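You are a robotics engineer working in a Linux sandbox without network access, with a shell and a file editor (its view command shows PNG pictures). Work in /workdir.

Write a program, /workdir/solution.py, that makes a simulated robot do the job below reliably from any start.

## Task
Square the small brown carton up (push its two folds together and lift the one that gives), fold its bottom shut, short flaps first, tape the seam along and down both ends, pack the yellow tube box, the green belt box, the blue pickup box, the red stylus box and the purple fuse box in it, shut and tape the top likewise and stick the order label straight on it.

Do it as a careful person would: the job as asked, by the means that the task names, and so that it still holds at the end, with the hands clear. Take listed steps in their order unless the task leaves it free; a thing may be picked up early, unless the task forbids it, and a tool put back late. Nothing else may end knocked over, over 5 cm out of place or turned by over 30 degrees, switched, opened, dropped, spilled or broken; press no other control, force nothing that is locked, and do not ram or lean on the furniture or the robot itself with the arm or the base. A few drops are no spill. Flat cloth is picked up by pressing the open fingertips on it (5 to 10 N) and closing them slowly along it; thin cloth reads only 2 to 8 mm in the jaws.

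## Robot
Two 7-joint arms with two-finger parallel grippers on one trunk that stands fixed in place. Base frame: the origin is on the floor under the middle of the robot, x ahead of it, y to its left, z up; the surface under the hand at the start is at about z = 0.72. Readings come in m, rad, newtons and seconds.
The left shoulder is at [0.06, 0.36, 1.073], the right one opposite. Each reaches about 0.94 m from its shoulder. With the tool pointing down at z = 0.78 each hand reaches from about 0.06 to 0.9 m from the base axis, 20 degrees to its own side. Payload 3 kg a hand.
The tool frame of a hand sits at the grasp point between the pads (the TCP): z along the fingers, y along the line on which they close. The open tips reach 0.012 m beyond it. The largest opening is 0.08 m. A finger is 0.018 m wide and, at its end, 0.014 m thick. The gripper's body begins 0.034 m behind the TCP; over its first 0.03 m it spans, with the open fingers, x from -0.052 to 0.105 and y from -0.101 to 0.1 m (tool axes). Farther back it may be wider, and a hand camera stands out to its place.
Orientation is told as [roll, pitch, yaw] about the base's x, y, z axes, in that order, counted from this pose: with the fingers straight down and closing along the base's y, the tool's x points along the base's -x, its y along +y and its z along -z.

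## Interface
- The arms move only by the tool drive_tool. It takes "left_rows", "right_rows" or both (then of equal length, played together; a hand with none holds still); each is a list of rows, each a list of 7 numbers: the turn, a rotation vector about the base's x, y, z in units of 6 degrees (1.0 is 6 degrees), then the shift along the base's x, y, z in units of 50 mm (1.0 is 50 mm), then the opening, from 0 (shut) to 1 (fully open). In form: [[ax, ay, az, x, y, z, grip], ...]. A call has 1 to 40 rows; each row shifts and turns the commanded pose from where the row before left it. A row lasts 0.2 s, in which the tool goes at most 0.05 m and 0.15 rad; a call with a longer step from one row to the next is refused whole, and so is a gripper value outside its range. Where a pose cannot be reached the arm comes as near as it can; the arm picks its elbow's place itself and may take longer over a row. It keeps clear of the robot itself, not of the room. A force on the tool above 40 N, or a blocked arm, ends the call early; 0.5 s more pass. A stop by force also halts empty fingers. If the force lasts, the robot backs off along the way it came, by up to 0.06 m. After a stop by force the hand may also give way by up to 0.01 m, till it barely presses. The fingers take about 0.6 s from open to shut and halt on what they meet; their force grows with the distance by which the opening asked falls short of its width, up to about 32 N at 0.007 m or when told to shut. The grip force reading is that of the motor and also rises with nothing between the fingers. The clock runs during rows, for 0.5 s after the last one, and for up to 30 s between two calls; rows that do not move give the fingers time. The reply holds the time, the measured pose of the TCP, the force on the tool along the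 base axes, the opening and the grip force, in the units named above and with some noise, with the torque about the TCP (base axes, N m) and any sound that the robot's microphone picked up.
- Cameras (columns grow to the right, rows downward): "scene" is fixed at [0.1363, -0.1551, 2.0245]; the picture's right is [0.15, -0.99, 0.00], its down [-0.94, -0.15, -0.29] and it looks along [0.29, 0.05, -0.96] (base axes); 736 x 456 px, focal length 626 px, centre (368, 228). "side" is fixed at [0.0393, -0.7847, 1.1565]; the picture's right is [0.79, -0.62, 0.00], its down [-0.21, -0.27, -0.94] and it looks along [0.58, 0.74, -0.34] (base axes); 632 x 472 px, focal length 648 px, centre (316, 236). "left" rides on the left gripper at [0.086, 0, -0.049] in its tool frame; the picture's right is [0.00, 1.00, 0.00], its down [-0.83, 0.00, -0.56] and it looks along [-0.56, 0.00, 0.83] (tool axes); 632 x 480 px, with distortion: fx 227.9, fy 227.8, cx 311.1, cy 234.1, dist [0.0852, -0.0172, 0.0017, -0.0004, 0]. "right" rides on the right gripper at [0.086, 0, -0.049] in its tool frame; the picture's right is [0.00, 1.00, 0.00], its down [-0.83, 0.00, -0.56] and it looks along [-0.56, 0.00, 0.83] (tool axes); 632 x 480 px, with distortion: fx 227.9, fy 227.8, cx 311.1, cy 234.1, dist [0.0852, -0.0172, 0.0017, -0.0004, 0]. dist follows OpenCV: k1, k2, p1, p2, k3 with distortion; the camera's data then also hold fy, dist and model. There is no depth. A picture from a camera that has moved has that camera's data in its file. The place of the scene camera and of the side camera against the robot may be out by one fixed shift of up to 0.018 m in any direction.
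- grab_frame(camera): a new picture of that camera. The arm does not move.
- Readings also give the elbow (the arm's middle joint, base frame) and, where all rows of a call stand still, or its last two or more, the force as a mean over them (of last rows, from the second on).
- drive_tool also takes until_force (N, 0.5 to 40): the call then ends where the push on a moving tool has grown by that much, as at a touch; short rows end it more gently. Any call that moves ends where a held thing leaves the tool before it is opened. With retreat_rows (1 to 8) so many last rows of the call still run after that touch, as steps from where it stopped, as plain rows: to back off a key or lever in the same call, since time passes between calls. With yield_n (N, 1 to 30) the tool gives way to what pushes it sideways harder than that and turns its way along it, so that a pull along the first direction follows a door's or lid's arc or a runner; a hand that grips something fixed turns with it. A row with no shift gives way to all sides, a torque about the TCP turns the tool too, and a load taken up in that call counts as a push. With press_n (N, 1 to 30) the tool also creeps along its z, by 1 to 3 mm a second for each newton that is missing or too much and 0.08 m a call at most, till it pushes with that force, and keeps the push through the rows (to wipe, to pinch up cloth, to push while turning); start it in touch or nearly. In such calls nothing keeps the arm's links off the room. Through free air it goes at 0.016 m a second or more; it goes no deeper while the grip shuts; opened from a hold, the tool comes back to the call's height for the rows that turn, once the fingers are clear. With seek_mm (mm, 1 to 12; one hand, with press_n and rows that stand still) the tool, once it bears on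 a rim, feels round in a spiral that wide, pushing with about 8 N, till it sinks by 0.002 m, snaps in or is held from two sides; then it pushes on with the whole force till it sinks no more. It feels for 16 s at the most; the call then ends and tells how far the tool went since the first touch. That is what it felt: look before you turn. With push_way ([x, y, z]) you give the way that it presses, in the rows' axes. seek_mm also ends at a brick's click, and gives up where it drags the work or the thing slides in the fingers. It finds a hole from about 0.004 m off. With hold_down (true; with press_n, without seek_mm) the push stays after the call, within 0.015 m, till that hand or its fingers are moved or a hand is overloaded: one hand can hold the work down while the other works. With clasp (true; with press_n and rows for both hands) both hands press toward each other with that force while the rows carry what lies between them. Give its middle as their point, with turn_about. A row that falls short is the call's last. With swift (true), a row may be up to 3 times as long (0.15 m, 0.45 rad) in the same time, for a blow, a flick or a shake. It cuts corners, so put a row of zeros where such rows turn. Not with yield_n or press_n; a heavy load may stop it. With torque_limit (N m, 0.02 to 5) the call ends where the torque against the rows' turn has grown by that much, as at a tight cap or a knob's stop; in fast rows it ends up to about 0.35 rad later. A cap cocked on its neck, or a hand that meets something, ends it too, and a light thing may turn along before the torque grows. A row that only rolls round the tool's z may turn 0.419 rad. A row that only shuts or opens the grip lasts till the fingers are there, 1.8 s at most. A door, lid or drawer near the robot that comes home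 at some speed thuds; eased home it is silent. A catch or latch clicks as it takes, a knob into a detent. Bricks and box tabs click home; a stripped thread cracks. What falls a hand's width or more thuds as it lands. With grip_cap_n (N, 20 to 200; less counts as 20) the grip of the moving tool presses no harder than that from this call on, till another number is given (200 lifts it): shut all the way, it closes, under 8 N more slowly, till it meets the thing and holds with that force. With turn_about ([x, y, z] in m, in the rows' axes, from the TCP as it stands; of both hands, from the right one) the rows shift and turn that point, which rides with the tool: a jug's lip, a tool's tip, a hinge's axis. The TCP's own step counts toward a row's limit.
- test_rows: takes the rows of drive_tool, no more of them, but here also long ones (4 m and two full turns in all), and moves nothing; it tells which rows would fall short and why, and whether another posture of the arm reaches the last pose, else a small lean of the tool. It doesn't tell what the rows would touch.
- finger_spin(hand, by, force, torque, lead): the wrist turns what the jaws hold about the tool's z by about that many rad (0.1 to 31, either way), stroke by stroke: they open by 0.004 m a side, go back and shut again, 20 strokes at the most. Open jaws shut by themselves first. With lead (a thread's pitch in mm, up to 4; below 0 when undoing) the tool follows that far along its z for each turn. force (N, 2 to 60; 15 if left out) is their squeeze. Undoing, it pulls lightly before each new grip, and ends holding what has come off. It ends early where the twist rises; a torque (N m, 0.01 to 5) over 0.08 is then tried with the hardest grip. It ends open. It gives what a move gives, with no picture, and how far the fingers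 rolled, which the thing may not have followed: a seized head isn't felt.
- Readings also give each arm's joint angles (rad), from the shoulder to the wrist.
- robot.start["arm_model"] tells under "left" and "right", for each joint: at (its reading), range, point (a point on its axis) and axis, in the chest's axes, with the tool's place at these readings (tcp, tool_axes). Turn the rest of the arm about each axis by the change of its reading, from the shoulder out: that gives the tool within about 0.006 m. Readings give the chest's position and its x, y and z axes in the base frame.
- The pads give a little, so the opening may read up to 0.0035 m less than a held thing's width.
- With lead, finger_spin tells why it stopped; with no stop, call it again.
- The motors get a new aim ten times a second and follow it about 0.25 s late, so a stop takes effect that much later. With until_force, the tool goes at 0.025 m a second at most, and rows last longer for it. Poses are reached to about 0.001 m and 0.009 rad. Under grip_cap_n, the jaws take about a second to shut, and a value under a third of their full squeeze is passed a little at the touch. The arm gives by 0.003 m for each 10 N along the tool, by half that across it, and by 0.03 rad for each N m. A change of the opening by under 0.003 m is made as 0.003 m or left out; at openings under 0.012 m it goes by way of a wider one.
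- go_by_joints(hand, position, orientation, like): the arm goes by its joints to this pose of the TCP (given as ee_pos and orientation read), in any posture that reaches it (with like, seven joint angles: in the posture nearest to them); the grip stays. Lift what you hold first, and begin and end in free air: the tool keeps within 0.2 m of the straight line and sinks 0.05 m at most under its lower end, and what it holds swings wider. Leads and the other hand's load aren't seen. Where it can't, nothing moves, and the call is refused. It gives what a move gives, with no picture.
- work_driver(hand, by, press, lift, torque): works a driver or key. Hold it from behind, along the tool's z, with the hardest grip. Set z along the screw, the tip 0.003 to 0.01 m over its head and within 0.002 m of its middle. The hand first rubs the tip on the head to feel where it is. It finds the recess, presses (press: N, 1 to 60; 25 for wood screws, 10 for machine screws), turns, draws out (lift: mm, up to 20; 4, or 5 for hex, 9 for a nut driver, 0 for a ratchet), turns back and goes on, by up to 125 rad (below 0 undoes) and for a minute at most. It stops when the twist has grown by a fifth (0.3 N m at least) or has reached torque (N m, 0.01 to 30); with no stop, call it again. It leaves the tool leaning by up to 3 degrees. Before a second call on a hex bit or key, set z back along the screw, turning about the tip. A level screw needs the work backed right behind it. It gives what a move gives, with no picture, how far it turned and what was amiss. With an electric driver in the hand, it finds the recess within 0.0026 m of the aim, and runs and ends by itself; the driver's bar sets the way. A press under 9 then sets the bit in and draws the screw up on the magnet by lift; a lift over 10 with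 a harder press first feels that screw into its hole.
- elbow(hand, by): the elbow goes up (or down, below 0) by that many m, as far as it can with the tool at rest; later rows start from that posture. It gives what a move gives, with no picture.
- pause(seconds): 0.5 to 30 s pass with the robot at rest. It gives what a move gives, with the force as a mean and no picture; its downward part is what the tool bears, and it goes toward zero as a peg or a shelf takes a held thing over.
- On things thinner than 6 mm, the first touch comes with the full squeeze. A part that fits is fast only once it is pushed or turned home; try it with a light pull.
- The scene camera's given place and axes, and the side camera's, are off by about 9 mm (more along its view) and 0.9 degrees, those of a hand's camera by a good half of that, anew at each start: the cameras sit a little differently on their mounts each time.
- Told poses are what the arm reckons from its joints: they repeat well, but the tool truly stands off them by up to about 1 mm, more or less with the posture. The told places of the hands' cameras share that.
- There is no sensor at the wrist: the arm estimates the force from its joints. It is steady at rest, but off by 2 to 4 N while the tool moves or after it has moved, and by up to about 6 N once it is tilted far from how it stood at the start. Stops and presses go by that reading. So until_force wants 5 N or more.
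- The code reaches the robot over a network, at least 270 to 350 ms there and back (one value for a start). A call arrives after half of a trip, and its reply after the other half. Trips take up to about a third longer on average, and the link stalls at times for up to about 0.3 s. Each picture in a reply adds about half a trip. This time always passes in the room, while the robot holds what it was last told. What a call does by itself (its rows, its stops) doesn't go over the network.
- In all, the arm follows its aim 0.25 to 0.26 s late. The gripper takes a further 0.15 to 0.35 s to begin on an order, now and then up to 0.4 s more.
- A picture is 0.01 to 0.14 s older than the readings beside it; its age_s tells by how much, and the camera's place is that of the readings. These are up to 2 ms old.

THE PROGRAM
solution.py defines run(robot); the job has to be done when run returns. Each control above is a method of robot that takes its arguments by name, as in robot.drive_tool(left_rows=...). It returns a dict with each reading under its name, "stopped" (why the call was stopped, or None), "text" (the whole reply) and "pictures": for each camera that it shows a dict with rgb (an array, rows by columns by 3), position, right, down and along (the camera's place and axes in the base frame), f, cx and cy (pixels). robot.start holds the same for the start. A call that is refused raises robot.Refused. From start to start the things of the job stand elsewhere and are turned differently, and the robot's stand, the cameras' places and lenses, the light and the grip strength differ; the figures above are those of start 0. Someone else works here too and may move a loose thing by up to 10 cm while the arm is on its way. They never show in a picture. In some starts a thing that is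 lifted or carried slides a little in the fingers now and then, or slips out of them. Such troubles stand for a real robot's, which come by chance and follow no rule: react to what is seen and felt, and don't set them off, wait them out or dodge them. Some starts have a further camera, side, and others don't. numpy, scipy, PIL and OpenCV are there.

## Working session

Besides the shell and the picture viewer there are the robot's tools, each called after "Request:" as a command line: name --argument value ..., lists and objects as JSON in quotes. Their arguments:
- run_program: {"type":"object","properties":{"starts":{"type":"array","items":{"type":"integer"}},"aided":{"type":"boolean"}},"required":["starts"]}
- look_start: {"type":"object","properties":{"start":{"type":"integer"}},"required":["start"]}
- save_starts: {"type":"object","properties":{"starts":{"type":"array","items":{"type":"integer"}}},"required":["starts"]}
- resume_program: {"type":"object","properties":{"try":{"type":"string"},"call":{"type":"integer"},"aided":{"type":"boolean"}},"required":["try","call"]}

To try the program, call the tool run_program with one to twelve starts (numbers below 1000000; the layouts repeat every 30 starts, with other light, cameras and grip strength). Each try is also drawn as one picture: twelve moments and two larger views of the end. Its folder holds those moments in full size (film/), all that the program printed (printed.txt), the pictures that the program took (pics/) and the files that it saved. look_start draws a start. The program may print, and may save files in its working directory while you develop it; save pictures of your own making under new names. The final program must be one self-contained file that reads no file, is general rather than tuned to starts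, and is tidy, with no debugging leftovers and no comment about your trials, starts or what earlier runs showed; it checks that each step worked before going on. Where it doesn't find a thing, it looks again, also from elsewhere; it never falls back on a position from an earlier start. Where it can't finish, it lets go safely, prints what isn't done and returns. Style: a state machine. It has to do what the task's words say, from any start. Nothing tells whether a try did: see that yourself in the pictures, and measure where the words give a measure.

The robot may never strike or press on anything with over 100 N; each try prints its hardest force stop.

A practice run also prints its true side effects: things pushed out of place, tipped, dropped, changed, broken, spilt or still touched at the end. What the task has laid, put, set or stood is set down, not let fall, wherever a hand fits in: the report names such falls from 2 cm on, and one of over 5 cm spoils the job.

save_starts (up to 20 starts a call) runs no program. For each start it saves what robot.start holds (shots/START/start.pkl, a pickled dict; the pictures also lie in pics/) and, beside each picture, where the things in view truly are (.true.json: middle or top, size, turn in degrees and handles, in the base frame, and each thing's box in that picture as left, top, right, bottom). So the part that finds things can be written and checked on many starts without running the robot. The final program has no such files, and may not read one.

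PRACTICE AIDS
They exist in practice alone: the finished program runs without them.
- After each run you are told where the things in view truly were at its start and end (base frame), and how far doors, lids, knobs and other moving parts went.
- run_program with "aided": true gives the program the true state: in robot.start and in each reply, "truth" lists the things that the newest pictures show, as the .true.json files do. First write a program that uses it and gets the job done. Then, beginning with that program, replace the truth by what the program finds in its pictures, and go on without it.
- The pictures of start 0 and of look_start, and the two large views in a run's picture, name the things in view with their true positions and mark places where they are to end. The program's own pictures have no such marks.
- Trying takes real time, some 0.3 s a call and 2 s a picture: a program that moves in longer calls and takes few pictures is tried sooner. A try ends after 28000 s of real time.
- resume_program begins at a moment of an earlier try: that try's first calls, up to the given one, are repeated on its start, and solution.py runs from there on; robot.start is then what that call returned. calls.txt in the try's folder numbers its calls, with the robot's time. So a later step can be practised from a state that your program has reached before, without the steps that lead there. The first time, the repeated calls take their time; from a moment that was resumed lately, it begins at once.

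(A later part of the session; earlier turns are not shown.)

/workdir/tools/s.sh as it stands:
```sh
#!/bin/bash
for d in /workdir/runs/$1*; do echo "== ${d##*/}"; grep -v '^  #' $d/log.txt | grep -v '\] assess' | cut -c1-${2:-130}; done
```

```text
truly, parts that move: small brown carton back wall turns from 90 (shut) to 0 (open) degrees: 178 at the start, 54.4 to 178 on the way, 92.9 at the end; small brown carton back bottom flap turns from 90 (shut) to 0 (open) degrees: 0 at the start, -1.5 to 90.4 on the way, 90 at the end; small brown carton right wall turns from 90 (shut) to 0 (open) degrees: 2 at the start, 2 to 125.6 on the way, 87.1 at the end; small brown carton right bottom flap turns from 90 (shut) to 0 (open) degrees: -0 at the start, -0 to 90.1 on the way, 89.7 at the end; small brown carton back top flap turns from 90 (shut) to 0 (open) degrees: 0 at the start, -100.6 to 90.3 on the way, 90.3 at the end; small brown carton right top flap turns from 90 (shut) to 0 (open) degrees: -0 at the start, -0 to 90.7 on the way, 90 at the end; small brown carton left bottom flap turns from 90 (shut) to 0 (open) degrees: 0 at the start, 0 to 90 on the way, 89.7 at the end; small brown carton front bottom flap turns from 90 (shut) to 0 (open) degrees: 0 at the start, 0 to 90.4 on the way, 90 at the end
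The carton is packed, taped and labelled.

start 2003: the program ran to its end; ended at 682 s after 248 calls; force stops 0; side effects: none; picture: runs/088_start2003/film.png
truly, at the start (base frame, m): small brown carton middle [0.435, 0.018, 0.732], turned -90.0 degrees; yellow tube box middle [0.585, 0.205, 0.747], turned -90.0 degrees; small brown carton inside top [0.398, 0.017, 0.801], turned -90.0 degrees; green belt box middle [0.505, 0.205, 0.741], turned -90.0 degrees; blue pickup box middle [0.325, 0.288, 0.747], turned 151.0 degrees; red stylus box middle [0.42, 0.17, 0.743], turned -90.0 degrees; purple fuse box middle [0.34, 0.205, 0.741], turned -90.0 degrees; order label middle [0.523, -0.308, 0.805], turned -90.0 degrees; carton leaflet middle [0.733, -0.1, 0.853], turned -90.0 degrees; small brown carton back top flap middle [0.513, -0.117, 0.74], turned to 0.0 degrees (shut 90.0, open 0.0); label feeder middle [0.561, -0.308, 0.767], turned -90.0 degrees; small brown carton back wall middle [0.435, -0.117, 0.74], turned to 178.0 degrees (shut 90.0, open 0.0); packing job board middle [0.46, -0.1, 0.725], turned -90.0 degrees; small brown carton front top flap middle [0.513, 0.018, 0.732], turned to 0.0 degrees (shut 90.0, open 0.0); small brown carton left top flap middle [0.509, 0.05, 0.738], turned to 0.0 degrees (shut 90.0, open 0.0); small brown carton back bottom flap middle [0.357, -0.117, 0.74], turned to 0.0 degrees (shut 90.0, open 0.0)
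truly, at the end (base frame, m): small brown carton middle [0.441, -0.073, 0.775], turned -145.0 degrees; yellow tube box middle [0.437, 0.016, 0.754], turned 36.0 degrees; small brown carton inside top [0.402, -0.016, 0.738], turned -145.0 degrees; green belt box middle [0.436, 0.016, 0.782], turned 35.0 degrees; blue pickup box middle [0.352, -0.047, 0.754], turned 34.0 degrees; red stylus box middle [0.399, -0.036, 0.746], turned 124.0 degrees; purple fuse box middle [0.353, -0.046, 0.782], turned -146.0 degrees; order label middle [0.379, 0.012, 0.82], turned -55.0 degrees; small brown carton front top flap middle [0.422, -0.045, 0.818], turned to 90.3 degrees (shut 90.0, open 0.0); small brown carton back top flap middle [0.377, 0.009, 0.818], turned to 90.3 degrees (shut 90.0, open 0.0); small brown carton back wall middle [0.357, 0.037, 0.775], turned to 92.6 degrees (shut 90.0, open 0.0); small brown carton left top flap middle [0.455, 0.02, 0.814], turned to 90.0 degrees (shut 90.0, open 0.0); small brown carton right top flap middle [0.343, -0.055, 0.814], turned to 90.0 degrees (shut 90.0, open 0.0); packing job board middle [0.46, -0.1, 0.725], turned -90.0 degrees; small brown carton left wall middle [0.483, 0.041, 0.775], turned to 87.4 degrees (shut 90.0, open 0.0); small brown carton right wall middle [0.316, -0.076, 0.775], turned to 87.4 degrees (shut 90.0, open 0.0)
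truly, parts that move: small brown carton back top flap turns from 90 (shut) to 0 (open) degrees: 0 at the start, -100.9 to 90.3 on the way, 90.3 at the end; small brown carton back wall turns from 90 (shut) to 0 (open) degrees: 178 at the start, 53.9 to 178 on the way, 92.6 at the end; small brown carton front top flap turns from 90 (shut) to 0 (open) degrees: 0 at the start, -100.3 to 90.4 on the way, 90.3 at the end; small brown carton left top flap turns from 90 (shut) to 0 (open) degrees: 0 at the start, 0 to 90.4 on the way, 90 at the end; small brown carton back bottom flap turns from 90 (shut) to 0 (open) degrees: 0 at the start, -1.5 to 90.3 on the way, 90 at the end; small brown carton left wall turns from 90 (shut) to 0 (open) degrees: 2 at the start, 2 to 126.1 on the way, 87.4 at the end; small brown carton left bottom flap turns from 90 (shut) to 0 (open) degrees: 0 at the start, 0 to 90.8 on the way, 89.7 at the end; small brown carton front bottom flap turns from 90 (shut) to 0 (open) degrees: 0 at the start, 0 to 90.4 on the way, 90.1 at the end
In 'pack': a pose was out of reach
The carton is packed, taped and labelled.

start 2004: the program ran to its end; ended at 644 s after 244 calls; force stops 0; side effects: none; picture: runs/088_start2004/film.png
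truly, at the start (base frame, m): small brown carton middle [0.635, 0.018, 0.732], turned -90.0 degrees; yellow tube box middle [0.785, 0.205, 0.747], turned -90.0 degrees; small brown carton inside top [0.598, 0.017, 0.801], turned -90.0 degrees; green belt box middle [0.705, 0.205, 0.741], turned -90.0 degrees; blue pickup box middle [0.807, 0.302, 0.744], turned 14.0 degrees; red stylus box middle [0.777, 0.012, 0.743], turned 10.0 degrees; purple fuse box middle [0.564, 0.176, 0.741], turned -50.0 degrees; order label middle [0.723, -0.308, 0.805], turned -90.0 degrees; label feeder middle [0.761, -0.308, 0.767], turned -90.0 degrees; small brown carton right bottom flap middle [0.561, -0.15, 0.734], turned to -0.0 degrees (shut 90.0, open 0.0); small brown carton back wall middle [0.635, -0.117, 0.74], turned to 178.0 degrees (shut 90.0, open 0.0); small brown carton back bottom flap middle [0.557, -0.117, 0.74], turned to 0.0 degrees (shut 90.0, open 0.0); red tape gun middle [0.661, -0.435, 0.759], turned 180.0 degrees; small brown carton back top flap middle [0.713, -0.117, 0.74], turned to 0.0 degrees (shut 90.0, open 0.0); packing job board middle [0.66, -0.1, 0.725], turned -90.0 degrees; small brown carton left bottom flap middle [0.561, 0.05, 0.738], turned to 0.0 degrees (shut 90.0, open 0.0)
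truly, at the end (base frame, m): small brown carton middle [0.614, -0.112, 0.775], turned 180.0 degrees; yellow tube box middle [0.66, -0.036, 0.754], turned -1.0 degrees; small brown carton inside top [0.615, -0.043, 0.738], turned 180.0 degrees; green belt box middle [0.66, -0.037, 0.782], turned -1.0 degrees; blue pickup box middle [0.554, -0.038, 0.754], turned -92.0 degrees; red stylus box middle [0.597, -0.056, 0.746], turned -91.0 degrees; purple fuse box middle [0.552, -0.038, 0.782], turned 179.0 degrees; order label middle [0.611, -0.006, 0.82], turned -90.0 degrees; small brown carton back top flap middle [0.608, -0.008, 0.818], turned to 90.3 degrees (shut 90.0, open 0.0); small brown carton front top flap middle [0.614, -0.077, 0.818], turned to 90.3 degrees (shut 90.0, open 0.0); small brown carton back wall middle [0.608, 0.027, 0.775], turned to 92.8 degrees (shut 90.0, open 0.0); small brown carton right top flap middle [0.544, -0.041, 0.814], turned to 90.0 degrees (shut 90.0, open 0.0); small brown carton left top flap middle [0.679, -0.044, 0.814], turned to 90.0 degrees (shut 90.0, open 0.0); small brown carton right wall middle [0.509, -0.042, 0.775], turned to 87.2 degrees (shut 90.0, open 0.0); small brown carton left wall middle [0.713, -0.043, 0.775], turned to 87.2 degrees (shut 90.0, open 0.0); small brown carton back bottom flap middle [0.608, -0.008, 0.732], turned to 90.0 degrees (shut 90.0, open 0.0)
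truly, parts that move: small brown carton right bottom flap turns from 90 (shut) to 0 (open) degrees: -0 at the start, -0 to 90.2 on the way, 89.7 at the end; small brown carton back wall turns from 90 (shut) to 0 (open) degrees: 178 at the start, 63.7 to 178 on the way, 92.8 at the end; small brown carton back bottom flap turns from 90 (shut) to 0 (open) degrees: 0 at the start, -1.5 to 90.3 on the way, 90 at the end; small brown carton back top flap turns from 90 (shut) to 0 (open) degrees: 0 at the start, -99.9 to 90.3 on the way, 90.3 at the end; small brown carton left bottom flap turns from 90 (shut) to 0 (open) degrees: 0 at the start, 0 to 90.2 on the way, 89.7 at the end; small brown carton front bottom flap turns from 90 (shut) to 0 (open) degrees: 0 at the start, 0 to 90.4 on the way, 90 at the end; small brown carton left wall turns from 90 (shut) to 0 (open) degrees: 2 at the start, 2 to 116.3 on the way, 87.2 at the end; small brown carton left top flap turns from 90 (shut) to 0 (open) degrees: 0 at the start, 0 to 90.1 on the way, 90 at the end
The carton is packed, taped and labelled.

start 2005: the program ran to its end; ended at 946 s after 344 calls; force stops 0; side effects: none; picture: runs/088_start2005/film.png
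truly, at the start (base frame, m): small brown carton middle [0.435, 0.018, 0.732], turned -90.0 degrees; yellow tube box middle [0.585, 0.205, 0.747], turned -90.0 degrees; small brown carton inside top [0.398, 0.017, 0.801], turned -90.0 degrees; green belt box middle [0.505, 0.205, 0.741], turned -90.0 degrees; blue pickup box middle [0.42, 0.25, 0.747], turned -90.0 degrees; red stylus box middle [0.42, 0.17, 0.743], turned -90.0 degrees; purple fuse box middle [0.34, 0.205, 0.741], turned -90.0 degrees; order label middle [0.523, -0.308, 0.805], turned -90.0 degrees; carton leaflet middle [0.733, -0.1, 0.853], turned -90.0 degrees; label feeder middle [0.561, -0.308, 0.767], turned -90.0 degrees; small brown carton back top flap middle [0.513, -0.117, 0.74], turned to 0.0 degrees (shut 90.0, open 0.0); small brown carton back wall middle [0.435, -0.117, 0.74], turned to 178.0 degrees (shut 90.0, open 0.0); packing job board middle [0.46, -0.1, 0.725], turned -90.0 degrees; small brown carton front top flap middle [0.513, 0.018, 0.732], turned to 0.0 degrees (shut 90.0, open 0.0); small brown carton left top flap middle [0.509, 0.05, 0.738], turned to 0.0 degrees (shut 90.0, open 0.0); small brown carton back bottom flap middle [0.357, -0.117, 0.74], turned to 0.0 degrees (shut 90.0, open 0.0)
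truly, at the end (base frame, m): small brown carton middle [0.422, -0.047, 0.775], turned -144.0 degrees; yellow tube box middle [0.415, 0.041, 0.754], turned 36.0 degrees; small brown carton inside top [0.381, 0.009, 0.738], turned -144.0 degrees; green belt box middle [0.414, 0.044, 0.782], turned 36.0 degrees; blue pickup box middle [0.331, -0.023, 0.754], turned -144.0 degrees; red stylus box middle [0.379, -0.012, 0.746], turned 126.0 degrees; purple fuse box middle [0.329, -0.021, 0.782], turned -145.0 degrees; order label middle [0.355, 0.037, 0.82], turned -54.0 degrees; small brown carton back top flap middle [0.355, 0.034, 0.818], turned to 90.3 degrees (shut 90.0, open 0.0); small brown carton front top flap middle [0.401, -0.019, 0.818], turned to 90.3 degrees (shut 90.0, open 0.0); small brown carton back wall middle [0.335, 0.061, 0.775], turned to 92.8 degrees (shut 90.0, open 0.0); small brown carton right top flap middle [0.323, -0.031, 0.814], turned to 90.0 degrees (shut 90.0, open 0.0); small brown carton left top flap middle [0.434, 0.046, 0.814], turned to 90.0 degrees (shut 90.0, open 0.0); packing job board middle [0.46, -0.1, 0.725], turned -90.0 degrees; small brown carton right wall middle [0.296, -0.053, 0.775], turned to 87.2 degrees (shut 90.0, open 0.0); small brown carton left wall middle [0.46, 0.068, 0.775], turned to 87.2 degrees (shut 90.0, open 0.0)
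truly, parts that move: small brown carton back top flap turns from 90 (shut) to 0 (open) degrees: 0 at the start, -100.9 to 90.3 on the way, 90.3 at the end; small brown carton back wall turns from 90 (shut) to 0 (open) degrees: 178 at the start, 55.6 to 178 on the way, 92.8 at the end; small brown carton front top flap turns from 90 (shut) to 0 (open) degrees: 0 at the start, -100.9 to 90.4 on the way, 90.3 at the end; small brown carton left top flap turns from 90 (shut) to 0 (open) degrees: 0 at the start, 0 to 97.1 on the way, 90 at the end; small brown carton back bottom flap turns from 90 (shut) to 0 (open) degrees: 0 at the start, -1.5 to 90.3 on the way, 90 at the end; small brown carton left wall turns from 90 (shut) to 0 (open) degrees: 2 at the start, 2 to 124.4 on the way, 87.2 at the end; small brown carton left bottom flap turns from 90 (shut) to 0 (open) degrees: 0 at the start, 0 to 90.3 on the way, 89.7 at the end; small brown carton front bottom flap turns from 90 (shut) to 0 (open) degrees: 0 at the start, 0 to 90.4 on the way, 90 at the end
In 'tape': a pose was out of reach
While withdrawing: a pose was out of reach
In 'pack': the green belt box is not between the fingers
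In 'tape': stopped in row 7 (right hand): the arm was blocked; the commanded pose is now the measured one
While withdrawing: a pose was out of reach
While withdrawing: a pose was out of reach
In 'fold_long': a pose was out of reach
In 'tape': a pose was out of reach
The carton is packed, taped and labelled.

start 2006: the program ran to its end; ended at 662 s after 246 calls; force stops 0; side effects: none; picture: runs/088_start2006/film.png
truly, at the start (base frame, m): small brown carton middle [0.535, 0.118, 0.732], turned -90.0 degrees; yellow tube box middle [0.685, 0.305, 0.747], turned -90.0 degrees; small brown carton inside top [0.498, 0.117, 0.801], turned -90.0 degrees; green belt box middle [0.605, 0.305, 0.741], turned -90.0 degrees; blue pickup box middle [0.469, 0.373, 0.747], turned 79.0 degrees; red stylus box middle [0.759, 0.277, 0.733], turned 56.0 degrees; purple fuse box middle [0.44, 0.305, 0.741], turned -90.0 degrees; order label middle [0.623, -0.208, 0.805], turned -90.0 degrees; small brown carton back top flap middle [0.613, -0.017, 0.74], turned to 0.0 degrees (shut 90.0, open 0.0); small brown carton back wall middle [0.535, -0.017, 0.74], turned to 178.0 degrees (shut 90.0, open 0.0); carton leaflet middle [0.833, 0.0, 0.853], turned -90.0 degrees; label feeder middle [0.661, -0.208, 0.767], turned -90.0 degrees; packing job board middle [0.56, 0.0, 0.725], turned -90.0 degrees; small brown carton back bottom flap middle [0.457, -0.017, 0.74], turned to 0.0 degrees (shut 90.0, open 0.0); small brown carton front top flap middle [0.613, 0.118, 0.732], turned to 0.0 degrees (shut 90.0, open 0.0); small brown carton left top flap middle [0.609, 0.15, 0.738], turned to 0.0 degrees (shut 90.0, open 0.0)
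truly, at the end (base frame, m): small brown carton middle [0.533, -0.044, 0.775], turned -161.0 degrees; yellow tube box middle [0.549, 0.041, 0.754], turned 19.0 degrees; small brown carton inside top [0.511, 0.022, 0.738], turned -161.0 degrees; green belt box middle [0.549, 0.042, 0.782], turned 18.0 degrees; blue pickup box middle [0.451, 0.003, 0.754], turned 18.0 degrees; red stylus box middle [0.499, 0.002, 0.746], turned -72.0 degrees; purple fuse box middle [0.45, 0.004, 0.782], turned -162.0 degrees; order label middle [0.499, 0.056, 0.82], turned -72.0 degrees; small brown carton back top flap middle [0.493, 0.053, 0.818], turned to 90.3 degrees (shut 90.0, open 0.0); small brown carton front top flap middle [0.522, -0.011, 0.818], turned to 90.3 degrees (shut 90.0, open 0.0); small brown carton back wall middle [0.482, 0.085, 0.775], turned to 92.8 degrees (shut 90.0, open 0.0); small brown carton right top flap middle [0.443, 0.0, 0.814], turned to 90.0 degrees (shut 90.0, open 0.0); small brown carton left top flap middle [0.572, 0.041, 0.814], turned to 90.0 degrees (shut 90.0, open 0.0); label feeder middle [0.661, -0.208, 0.767], turned -90.0 degrees; small brown carton right wall middle [0.411, -0.012, 0.775], turned to 87.2 degrees (shut 90.0, open 0.0); small brown carton left wall middle [0.604, 0.054, 0.775], turned to 87.2 degrees (shut 90.0, open 0.0)
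truly, parts that move: small brown carton back top flap turns from 90 (shut) to 0 (open) degrees: 0 at the start, -100.2 to 90.3 on the way, 90.3 at the end; small brown carton back wall turns from 90 (shut) to 0 (open) degrees: 178 at the start, 55.6 to 178 on the way, 92.8 at the end; small brown carton back bottom flap turns from 90 (shut) to 0 (open) degrees: 0 at the start, -1.5 to 90.3 on the way, 90 at the end; small brown carton front top flap turns from 90 (shut) to 0 (open) degrees: 0 at the start, -100.3 to 90.4 on the way, 90.3 at the end; small brown carton left top flap turns from 90 (shut) to 0 (open) degrees: 0 at the start, 0 to 90 on the way, 90 at the end; small brown carton left bottom flap turns from 90 (shut) to 0 (open) degrees: 0 at the start, 0 to 90 on the way, 89.7 at the end; small brown carton front bottom flap turns from 90 (shut) to 0 (open) degrees: 0 at the start, 0 to 90.4 on the way, 90 at the end; small brown carton left wall turns from 90 (shut) to 0 (open) degrees: 2 at the start, 2 to 124.4 on the way, 87.2 at the end
In 'inspect_flaps': the long flaps are not shut
The carton is packed, taped and labelled.

start 2007: the program ran to its end; ended at 590 s after 230 calls; force stops 0; side effects: none; picture: runs/088_start2007/film.png
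truly, at the start (base frame, m): small brown carton middle [0.485, 0.068, 0.732], turned -90.0 degrees; yellow tube box middle [0.72, 0.23, 0.737], turned 48.0 degrees; small brown carton inside top [0.448, 0.067, 0.801], turned -90.0 degrees; green belt box middle [0.555, 0.255, 0.741], turned -90.0 degrees; blue pickup box middle [0.427, 0.356, 0.743], turned -5.0 degrees; red stylus box middle [0.47, 0.22, 0.743], turned -90.0 degrees; purple fuse box middle [0.394, 0.201, 0.741], turned 161.0 degrees; order label middle [0.573, -0.258, 0.805], turned -90.0 degrees; small brown carton back wall middle [0.485, -0.067, 0.74], turned to 178.0 degrees (shut 90.0, open 0.0); small brown carton back bottom flap middle [0.407, -0.067, 0.74], turned to 0.0 degrees (shut 90.0, open 0.0); small brown carton back top flap middle [0.563, -0.067, 0.74], turned to 0.0 degrees (shut 90.0, open 0.0); packing job board middle [0.51, -0.05, 0.725], turned -90.0 degrees; small brown carton left wall middle [0.485, 0.1, 0.738], turned to 2.0 degrees (shut 90.0, open 0.0); small brown carton front bottom flap middle [0.407, 0.068, 0.732], turned to 0.0 degrees (shut 90.0, open 0.0); small brown carton front top flap middle [0.563, 0.068, 0.732], turned to 0.0 degrees (shut 90.0, open 0.0); small brown carton left bottom flap middle [0.411, 0.1, 0.738], turned to 0.0 degrees (shut 90.0, open 0.0)
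truly, at the end (base frame, m): small brown carton middle [0.493, -0.027, 0.775], turned -152.0 degrees; yellow tube box middle [0.72, 0.23, 0.737], turned 48.0 degrees; small brown carton inside top [0.461, 0.034, 0.738], turned -152.0 degrees; green belt box middle [0.555, 0.255, 0.741], turned -90.0 degrees; blue pickup box middle [0.427, 0.358, 0.743], turned -3.0 degrees; red stylus box middle [0.47, 0.22, 0.743], turned -90.0 degrees; purple fuse box middle [0.53, 0.409, 0.731], turned -180.0 degrees; order label middle [0.573, -0.258, 0.805], turned -90.0 degrees; small brown carton front top flap middle [0.51, -0.057, 0.823], turned to -82.1 degrees (shut 90.0, open 0.0); label feeder middle [0.611, -0.258, 0.767], turned -90.0 degrees; small brown carton left top flap middle [0.547, 0.081, 0.849], turned to 0.0 degrees (shut 90.0, open 0.0); small brown carton left wall middle [0.547, 0.081, 0.775], turned to 87.4 degrees (shut 90.0, open 0.0); small brown carton right top flap middle [0.368, -0.016, 0.849], turned to 0.0 degrees (shut 90.0, open 0.0); carton leaflet middle [0.783, -0.05, 0.853], turned -90.0 degrees; orange t-shirt middle [1.003, 0.06, 0.759], its own corners (two of the hem, then the upper outer ends) [[0.922, 0.065, 0.726], [0.998, 0.083, 0.725], [1.019, -0.038, 0.725], [0.942, 0.133, 0.727]], the middle of its top edge [1.093, 0.007, 0.725], 17% lying open; packing job board middle [0.51, -0.05, 0.725], turned -90.0 degrees
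truly, parts that move: small brown carton back wall turns from 90 (shut) to 0 (open) degrees: 178 at the start, 55.4 to 178 on the way, 92.6 at the end; small brown carton back bottom flap turns from 90 (shut) to 0 (open) degrees: 0 at the start, -1.5 to 90.4 on the way, 90.3 at the end; small brown carton back top flap turns from 90 (shut) to 0 (open) degrees: 0 at the start, -101.2 to 2.3 on the way, -83.4 at the end; small brown carton left wall turns from 90 (shut) to 0 (open) degrees: 2 at the start, 2 to 124.6 on the way, 87.4 at the end; small brown carton front bottom flap turns from 90 (shut) to 0 (open) degrees: 0 at the start, 0 to 90.4 on the way, 90.3 at the end; small brown carton front top flap turns from 90 (shut) to 0 (open) degrees: 0 at the start, -99.9 to 2.3 on the way, -82.1 at the end; small brown carton left bottom flap turns from 90 (shut) to 0 (open) degrees: 0 at the start, 0 to 90.4 on the way, 89.9 at the end; small brown carton left top flap turns from 90 (shut) to 0 (open) degrees: 0 at the start, 0 to 0 on the way, 0 at the end
The tape is not complete; laying another strip.
In 'pack': there is no free place for the yellow tube box
In 'pack': there is no free place for the yellow tube box
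In 'pack': there is no free place for the yellow tube box
In 'pack': there is no free place for the yellow tube box
In 'pack': there is no free place for the yellow tube box
In 'pack': there is no free place for the yellow tube box
In 'pack': there is no free place for the yellow tube box
In 'pack': there is no free place for the yellow tube box
stop at pack there is no free place for the yellow tube box

start 2008: the program ran to its end; ended at 735 s after 274 calls; force stops 0; side effects: none; picture: runs/088_start2008/film.png
truly, at the start (base frame, m): small brown carton middle [0.635, -0.032, 0.732], turned -90.0 degrees; yellow tube box middle [0.785, 0.155, 0.747], turned -90.0 degrees; small brown carton inside top [0.598, -0.033, 0.801], turned -90.0 degrees; green belt box middle [0.863, 0.125, 0.736], turned -25.0 degrees; blue pickup box middle [0.507, 0.206, 0.747], turned 81.0 degrees; red stylus box middle [0.8, -0.042, 0.743], turned -170.0 degrees; purple fuse box middle [0.533, 0.119, 0.741], turned -109.0 degrees; order label middle [0.723, -0.358, 0.805], turned -90.0 degrees; small brown carton back wall middle [0.635, -0.167, 0.74], turned to 178.0 degrees (shut 90.0, open 0.0); small brown carton right bottom flap middle [0.561, -0.2, 0.734], turned to -0.0 degrees (shut 90.0, open 0.0); small brown carton back bottom flap middle [0.557, -0.167, 0.74], turned to 0.0 degrees (shut 90.0, open 0.0); small brown carton back top flap middle [0.713, -0.167, 0.74], turned to 0.0 degrees (shut 90.0, open 0.0); packing job board middle [0.66, -0.15, 0.725], turned -90.0 degrees; label feeder middle [0.761, -0.358, 0.767], turned -90.0 degrees; red tape gun middle [0.661, -0.485, 0.759], turned 180.0 degrees; small brown carton front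 bottom flap middle [0.557, -0.032, 0.732], turned to 0.0 degrees (shut 90.0, open 0.0)
truly, at the end (base frame, m): small brown carton middle [0.614, -0.14, 0.775], turned -180.0 degrees; yellow tube box middle [0.661, -0.063, 0.754], turned 0.0 degrees; small brown carton inside top [0.614, -0.071, 0.738], turned -180.0 degrees; green belt box middle [0.66, -0.064, 0.782], turned 0.0 degrees; blue pickup box middle [0.554, -0.066, 0.754], turned -1.0 degrees; red stylus box middle [0.599, -0.085, 0.746], turned 90.0 degrees; purple fuse box middle [0.554, -0.066, 0.782], turned 178.0 degrees; order label middle [0.611, -0.035, 0.82], turned -90.0 degrees; small brown carton back top flap middle [0.608, -0.036, 0.818], turned to 90.3 degrees (shut 90.0, open 0.0); small brown carton front top flap middle [0.614, -0.106, 0.818], turned to 90.3 degrees (shut 90.0, open 0.0); small brown carton back wall middle [0.608, -0.002, 0.775], turned to 92.9 degrees (shut 90.0, open 0.0); small brown carton right top flap middle [0.544, -0.069, 0.814], turned to 90.0 degrees (shut 90.0, open 0.0); small brown carton left top flap middle [0.679, -0.072, 0.814], turned to 90.0 degrees (shut 90.0, open 0.0); small brown carton right wall middle [0.509, -0.071, 0.775], turned to 87.1 degrees (shut 90.0, open 0.0); small brown carton left wall middle [0.713, -0.071, 0.775], turned to 87.1 degrees (shut 90.0, open 0.0); packing job board middle [0.66, -0.15, 0.725], turned -90.0 degrees
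truly, parts that move: small brown carton back wall turns from 90 (shut) to 0 (open) degrees: 178 at the start, 53.6 to 178 on the way, 92.9 at the end; small brown carton right bottom flap turns from 90 (shut) to 0 (open) degrees: -0 at the start, -0 to 90 on the way, 89.7 at the end; small brown carton back bottom flap turns from 90 (shut) to 0 (open) degrees: 0 at the start, -1.5 to 90.4 on the way, 90 at the end; small brown carton back top flap turns from 90 (shut) to 0 (open) degrees: 0 at the start, -100.9 to 90.3 on the way, 90.3 at the end; small brown carton front bottom flap turns from 90 (shut) to 0 (open) degrees: 0 at the start, 0 to 90.4 on the way, 90.1 at the end; small brown carton left bottom flap turns from 90 (shut) to 0 (open) degrees: 0 at the start, 0 to 90 on the way, 89.7 at the end; small brown carton left wall turns from 90 (shut) to 0 (open) degrees: 2 at the start, 2 to 126.4 on the way, 87.1 at the end; small brown carton left top flap turns from 90 (shut) to 0 (open) degrees: 0 at the start, 0 to 90 on the way, 90 at the end
The carton is packed, taped and labelled.

start 2009: the program ran to its end; ended at 622 s after 236 calls; force stops 0; side effects: none; picture: runs/088_start2009/film.png
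truly, at the start (base frame, m): small brown carton middle [0.58, 0.057, 0.732], turned -90.0 degrees; yellow tube box middle [0.729, 0.245, 0.747], turned -90.0 degrees; small brown carton inside top [0.543, 0.057, 0.801], turned -90.0 degrees; green belt box middle [0.649, 0.245, 0.741], turned -90.0 degrees; blue pickup box middle [0.444, 0.322, 0.747], turned -173.0 degrees; red stylus box middle [0.564, 0.21, 0.743], turned -90.0 degrees; purple fuse box middle [0.484, 0.245, 0.741], turned -90.0 degrees; order label middle [0.669, -0.268, 0.805], turned -90.0 degrees; small brown carton back bottom flap middle [0.503, -0.078, 0.74], turned to 0.0 degrees (shut 90.0, open 0.0); small brown carton back wall middle [0.58, -0.078, 0.74], turned to 178.0 degrees (shut 90.0, open 0.0); small brown carton front bottom flap middle [0.502, 0.057, 0.732], turned to 0.0 degrees (shut 90.0, open 0.0); packing job board middle [0.605, -0.06, 0.725], turned -90.0 degrees; small brown carton left bottom flap middle [0.506, 0.09, 0.738], turned to 0.0 degrees (shut 90.0, open 0.0); small brown carton back top flap middle [0.658, -0.077, 0.74], turned to 0.0 degrees (shut 90.0, open 0.0); small brown carton left wall middle [0.58, 0.09, 0.738], turned to 2.0 degrees (shut 90.0, open 0.0); small brown carton front top flap middle [0.658, 0.058, 0.732], turned to 0.0 degrees (shut 90.0, open 0.0)
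truly, at the end (base frame, m): small brown carton middle [0.569, -0.081, 0.775], turned -169.0 degrees; yellow tube box middle [0.597, 0.002, 0.754], turned 10.0 degrees; small brown carton inside top [0.556, -0.013, 0.738], turned -169.0 degrees; green belt box middle [0.597, 0.003, 0.782], turned 11.0 degrees; blue pickup box middle [0.493, -0.022, 0.754], turned 100.0 degrees; red stylus box middle [0.54, -0.028, 0.746], turned 101.0 degrees; purple fuse box middle [0.494, -0.021, 0.782], turned -170.0 degrees; order label middle [0.549, 0.022, 0.82], turned -79.0 degrees; small brown carton front top flap middle [0.563, -0.047, 0.818], turned to 90.3 degrees (shut 90.0, open 0.0); small brown carton back top flap middle [0.543, 0.02, 0.818], turned to 90.3 degrees (shut 90.0, open 0.0); small brown carton back wall middle [0.537, 0.054, 0.775], turned to 92.9 degrees (shut 90.0, open 0.0); small brown carton left top flap middle [0.62, -0.002, 0.814], turned to 90.0 degrees (shut 90.0, open 0.0); small brown carton right top flap middle [0.486, -0.024, 0.814], turned to 90.0 degrees (shut 90.0, open 0.0); small brown carton left wall middle [0.653, 0.006, 0.775], turned to 87.1 degrees (shut 90.0, open 0.0); label feeder middle [0.707, -0.268, 0.767], turned -90.0 degrees; small brown carton right wall middle [0.453, -0.032, 0.775], turned to 87.1 degrees (shut 90.0, open 0.0)
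truly, parts that move: small brown carton back bottom flap turns from 90 (shut) to 0 (open) degrees: 0 at the start, -1.5 to 90.4 on the way, 90 at the end; small brown carton back wall turns from 90 (shut) to 0 (open) degrees: 178 at the start, 55.8 to 178 on the way, 92.9 at the end; small brown carton front bottom flap turns from 90 (shut) to 0 (open) degrees: 0 at the start, 0 to 90.4 on the way, 90 at the end; small brown carton left bottom flap turns from 90 (shut) to 0 (open) degrees: 0 at the start, 0 to 90.1 on the way, 89.7 at the end; small brown carton back top flap turns from 90 (shut) to 0 (open) degrees: 0 at the start, -100.2 to 90.4 on the way, 90.3 at the end; small brown carton left wall turns from 90 (shut) to 0 (open) degrees: 2 at the start, 2 to 124.2 on the way, 87.1 at the end; small brown carton front top flap turns from 90 (shut) to 0 (open) degrees: 0 at the start, -100.5 to 90.4 on the way, 90.3 at the end; small brown carton left top flap turns from 90 (shut) to 0 (open) degrees: 0 at the start, 0 to 90 on the way, 90 at the end
The carton is packed, taped and labelled.
```

```bash
cd /workdir; tools/s.sh 088_start2005 135 | grep -v 'find_box\|shows_in\|find_gun' | cut -c1-120 | sed -n 8,70p; grep -n "reach\|REFUSED\|blocked" runs/088_start2005/log.txt | cut -c1-330 | head -20
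```

```text
  see find_carton [0.75] 1s ('inverted', 'inverted', [-0.4, 0.1], [1.6, 1.2], [58, 62, 1, 2], [62, 61, -1, 0])
[7] fold_long t=118 inverted 0.440 -0.022 y127.6 s4 [58 62  1  2]
[8] inspect_flaps t=136 inverted 0.440 -0.022 y127.6 s4 [90 90 90 90]
  see find_carton [0.85] 1s ('inverted', 'inverted', [-1.0, -0.7], [-0.5, -1.2], [90, 88, 88, 87], [90, 90, 90, 90])
[9] tape t=140 inverted 0.438 -0.021 y125.5 s2 [90 88 88 87]
  TROUBLE a pose was out of reach
  see find_carton [0.68] 1s ('inverted', 'inverted', [-0.1, -0.4], [-1.4, -1.3], [90, 87, 74, 77], [90, 90, 90, 90])
[11] inspect_tape t=235 inverted 0.440 -0.020 y124.6 s2 [90 87 74 77]
  see find_carton [0.74] 1s ('inverted', 'inverted', [-0.3, -1.0], [0.5, 1.9], [90, 89, 88, 91], [90, 90, 90, 90])
  see taped [0.42, 0.4, 0.37, 0.3, 0.1, 0.09, 0.1, 0.1, 0.32, 0.28, 0.32, 0.27] 0s True
[12] stow_gun t=257 inverted 0.440 -0.021 y126.5 s5 [90 89 88 91]
[13] tip_over t=265 inverted 0.440 -0.021 y126.5 s5 [90 89 88 91]
[14] set_upright t=293 on end 0.474 -0.004 y120.0 s-5 [0 0 0 0]
  see find_carton [0.79] 1s ('upright', 'upright', [0.6, 0.2], [-0.2, 0.8], [1, 2, -1, -1], [0, 0, 0, 0])
[16] spread t=311 upright 0.402 -0.020 y123.8 s-2 [ 1  2 -1 -1]
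  see find_carton [0.75] 1s ('upright', 'upright', [0.2, -1.7], [-0.3, 1.4], [2, 0, -86, -82], [0, 0, -84, -83])
[18] pack t=326 upright 0.402 -0.021 y123.7 s-2 [  2   0 -86 -82]
  see find_carton [0.76] 0s ('upright', 'upright', [0.4, -1.3], [-0.6, -0.3], [1, 1, -82, -85], [0, 0, -84, -83])
[19] pack t=356 upright 0.402 -0.021 y123.4 s-3 [  1   1 -82 -85]
  TROUBLE the green belt box is not between the fingers
  see find_carton [0.79] 1s ('upright', 'upright', [0.5, -1.1], [-0.3, 0.9], [1, 0, -86, -83], [0, 0, -84, -83])
[21] pack t=382 upright 0.402 -0.021 y123.7 s-2 [  1   0 -86 -83]
[22] pack t=428 upright 0.402 -0.021 y123.7 s-2 [  1   0 -86 -83]
  see find_carton [0.76] 0s ('upright', 'upright', [0.5, -0.8], [-1.1, -0.4], [0, 2, -82, -85], [0, 0, -84, -83])
[23] pack t=456 upright 0.402 -0.021 y122.9 s-3 [  0   2 -82 -85]
  see find_carton [0.7] 0s ('upright', 'upright', [-0.3, -0.3], [-1.2, -0.7], [1, 1, -82, -84], [0, 0, -84, -83])
[24] pack t=482 upright 0.401 -0.020 y122.8 s-4 [  1   1 -82 -84]
[25] pack t=512 upright 0.401 -0.020 y122.8 s-4 [  1   1 -82 -84]
  see find_carton [0.75] 0s ('upright', 'upright', [1.3, -0.1], [-1.2, -0.4], [-1, 3, -82, -86], [0, 0, -84, -83])
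[26] pack t=545 upright 0.403 -0.020 y122.8 s-3 [ -1   3 -82 -86]
  see find_carton [0.74] 0s ('upright', 'upright', [1.4, -0.4], [-1.1, -0.5], [0, 3, -81, -85], [0, 0, -84, -83])
  see find_carton [0.76] 1s ('upright', 'upright', [-0.1, -1.4], [-0.1, 1.1], [2, 0, -86, -83], [0, 0, -84, -83])
[28] fold_short t=579 upright 0.401 -0.021 y123.9 s-2 [  2   0 -86 -83]
  see find_carton [0.83] 1s ('upright', 'upright', [0.6, -0.7], [-0.1, -0.3], [58, 58, -86, -84], [58, 58, -84, -83])
[30] fold_long t=602 upright 0.401 -0.021 y123.9 s-3 [ 58  58 -86 -84]
[31] inspect_flaps t=632 upright 0.401 -0.021 y123.9 s-3 [90 90 90 90]
  see find_carton [0.83] 1s ('upright', 'upright', [-1.5, -0.3], [0.0, -0.1], [90, 90, 86, 91], [90, 90, 90, 90])
[32] tape t=638 upright 0.401 -0.020 y125.0 s-3 [90 90 86 91]
  TROUBLE stopped in row 7 (right hand): the arm was blocked; the commanded pose is now the measured one
  see find_carton [0.72] 1s ('upright', 'upright', [0.5, -0.4], [-0.1, -0.8], [90, 90, 33, 33], [88, 88, 32, 32])
[34] fold_long t=702 upright 0.403 -0.020 y124.9 s-4 [90 90 33 33]
  TROUBLE a pose was out of reach
  see find_carton [0.74] 1s ('upright', 'upright', [-1.0, -0.3], [-0.3, 0.5], [90, 90, 26, 33], [88, 88, 25, 32])
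[36] fold_long t=740 upright 0.388 -0.007 y124.7 s-2 [90 90 26 33]
[37] inspect_flaps t=768 upright 0.388 -0.007 y124.7 s-2 [90 90 90 90]
  see find_carton [0.82] 1s ('upright', 'upright', [-1.4, -0.4], [0.2, -0.0], [90, 90, 87, 91], [90, 90, 90, 90])
[38] tape t=771 upright 0.376 0.007 y126.2 s-3 [90 90 87 91]
  TROUBLE a pose was out of reach
  see find_carton [0.73] 1s ('upright', 'upright', [0.2, -0.4], [-0.2, -0.7], [90, 87, 74, 79], [90, 90, 90, 90])
[40] inspect_tape t=876 upright 0.378 0.007 y125.8 s-4 [90 87 74 79]
  see find_carton [0.77] 1s ('upright', 'upright', [-0.3, -0.2], [0.1, -0.2], [88, 87, 85, 87], [90, 90, 90, 90])
  see taped [0.42, 0.39, 0.36, 0.27, 0.2, 0.19, 0.2, 0.19, 0.4, 0.37, 0.4, 0.36] 0s True
[41] stow_gun t=886 upright 0.377 0.008 y126.1 s-3 [88 87 85 87]
[42] label t=890 upright 0.377 0.008 y126.1 s-3 [88 87 85 87]
  see find_label [1.0] 0s [524.4, -310.7, 805.0]
[43] inspect_label t=930 upright 0.377 0.008 y126.1 s-3 [88 87 85 87]
  see find_carton [0.66] 1s ('upright', 'upright', [-0.2, 0.3], [-0.2, -0.8], [90, 87, 80, 79], [90, 90, 90, 90])
  see labelled [0.72] 0s True
END t=944 grip 31.5
110:  #67 t224 drive r[0.489,-0.4192,0.7973]F[-1,0,1]w0.0439  right hand out of reach, approached as far as the arm can: row 23 (row 23: joint 5, 6 at its end (1 is at the shoulder); short by 0.012 m and 0.017 rad) C[0.478,-0.078,0.841]y36t90 bbf90 bw93 fbf90 lbf90 rbf90
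111:  TROUBLE a pose was out of reach
114:  #69 t227 drive r[0.4872,-0.4188,0.8049]F[0,0,0]w0.0541  right hand out of reach, approached as far as the arm can: row 3 (row 3: joint 5, 6 at its end (1 is at the shoulder); short by 0.009 m and 0.0 rad) C[0.478,-0.078,0.841]y36t90 bbf90 bw93 fbf90 lbf90 rbf90
116:  #70 t228 drive l[0.3253,0.1369,1.0883]F[0,1,-1]w0.0799 r[0.4884,-0.4009,0.8222]F[0,-1,2]w0.0799  right hand out of reach, approached as far as the arm can: row 2 (row 2: joint 5, 6 at its end (1 is at the shoulder); short by 0.026 m and 0.14 rad) C[0.478,-0.078,0.841]y36t90 bbf90 bw93 fbf90 lbf90 rbf90
417:  #258 t673 drive r[0.5503,0.0752,0.9246]F[1,1,-5]w0.0218 stopped in row 7 (right hand): the arm was blocked; the commanded pose is now the measured one C[0.445,-0.074,0.775]y-145t90 bbf90 btf87 bw93 ftf87 rbf90 rtf90 rw87
418:  TROUBLE stopped in row 7 (right hand): the arm was blocked; the commanded pose is now the measured one
421:  #260 t687 drive r[0.4884,-0.4185,0.7989]F[0,-1,0]w0.0439  right hand out of reach, approached as far as the arm can: row 23 (row 23: joint 5, 6 at its end (1 is at the shoulder); short by 0.012 m and 0.017 rad) C[0.445,-0.074,0.775]y-145t90 bbf90 btf87 bw93 ftf87 rbf90 rtf90 rw87
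424:  #262 t692 drive r[0.487,-0.418,0.8056]F[-1,-1,1]w0.0538  right hand out of reach, approached as far as the arm can: row 3 (row 3: joint 5, 6 at its end (1 is at the shoulder); short by 0.009 m and 0.0 rad) C[0.445,-0.074,0.775]y-145t90 btf32 bw93 ftf32 ltf88 rtf88 rw87
426:  #263 t694 drive l[0.3367,-0.0199,1.0546]F[0,-1,0]w0.0799 r[0.4852,-0.3663,0.8441]F[0,-1,0]w0.0799  right hand out of reach, approached as far as the arm can: row 4 (row 4: joint 5, 6 at its end (1 is at the shoulder); short by 0.023 m and 0.14 rad) C[0.445,-0.074,0.775]y-145t90 btf32 bw93 ftf32 ltf88 rtf88 rw87
439:  #272 t724 drive l[0.3021,0.01,0.9357]F[-1,1,0]w0.0799  left hand out of reach, approached as far as the arm can: row 6 (row 6: the arm would meet the robot's body; short by 0.014 m and 0.14 rad) C[0.434,-0.059,0.775]y-145t90 btf15 bw93 fbf90 ftf90 lbf90 ltf90 lw87 rtf90
440:  TROUBLE a pose was out of reach
458:  #283 t756 drive l[0.2927,0.0842,0.9424]F[0,1,1]w0.0284  left hand out of reach, approached as far as the arm can: row 6 (row 6: joint 5, 6 at its end (1 is at the shoulder); short by 0.006 m and 0.052 rad) C[0.42,-0.045,0.775]y-144t90 btf15 bw93 fbf90 ftf90 lbf90 ltf90 lw87 rtf90
506:  #310 t841 drive l[0.2598,0.1642,1.0118]F[0,0,-1]w0.0799  left hand out of reach, approached as far as the arm can: row 4 (row 4: joint 5, 6 at its end (1 is at the shoulder); short by 0.008 m and 0.017 rad) C[0.421,-0.046,0.775]y-144t90 btf90 bw93 ftf90 ltf90 rtf90
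507:  #311 go_by_joints REFUSED it found no way there; nothing moved
508:  #312 t843 drive l[0.2681,0.1715,1.0134]F[-1,1,-1]w0.0799  left hand out of reach, approached as far as the arm can: row 1 (row 1: joint 5, 6 at its end (1 is at the shoulder); short by 0.033 m and 0.0 rad) C[0.421,-0.046,0.775]y-144t90 btf90 bw93 ftf90 ltf90 rtf90
510:  #314 t851 drive l[0.284,0.1926,1.0305]F[0,2,0]w0.0799  left hand out of reach, approached as far as the arm can: row 8 (row 8: joint 2, 4 at its end (1 is at the shoulder); short by 0.037 m and 0.105 rad) C[0.421,-0.046,0.775]y-144t90 btf90 bw93 ftf90 ltf90 rtf90
511:  TROUBLE a pose was out of reach
```

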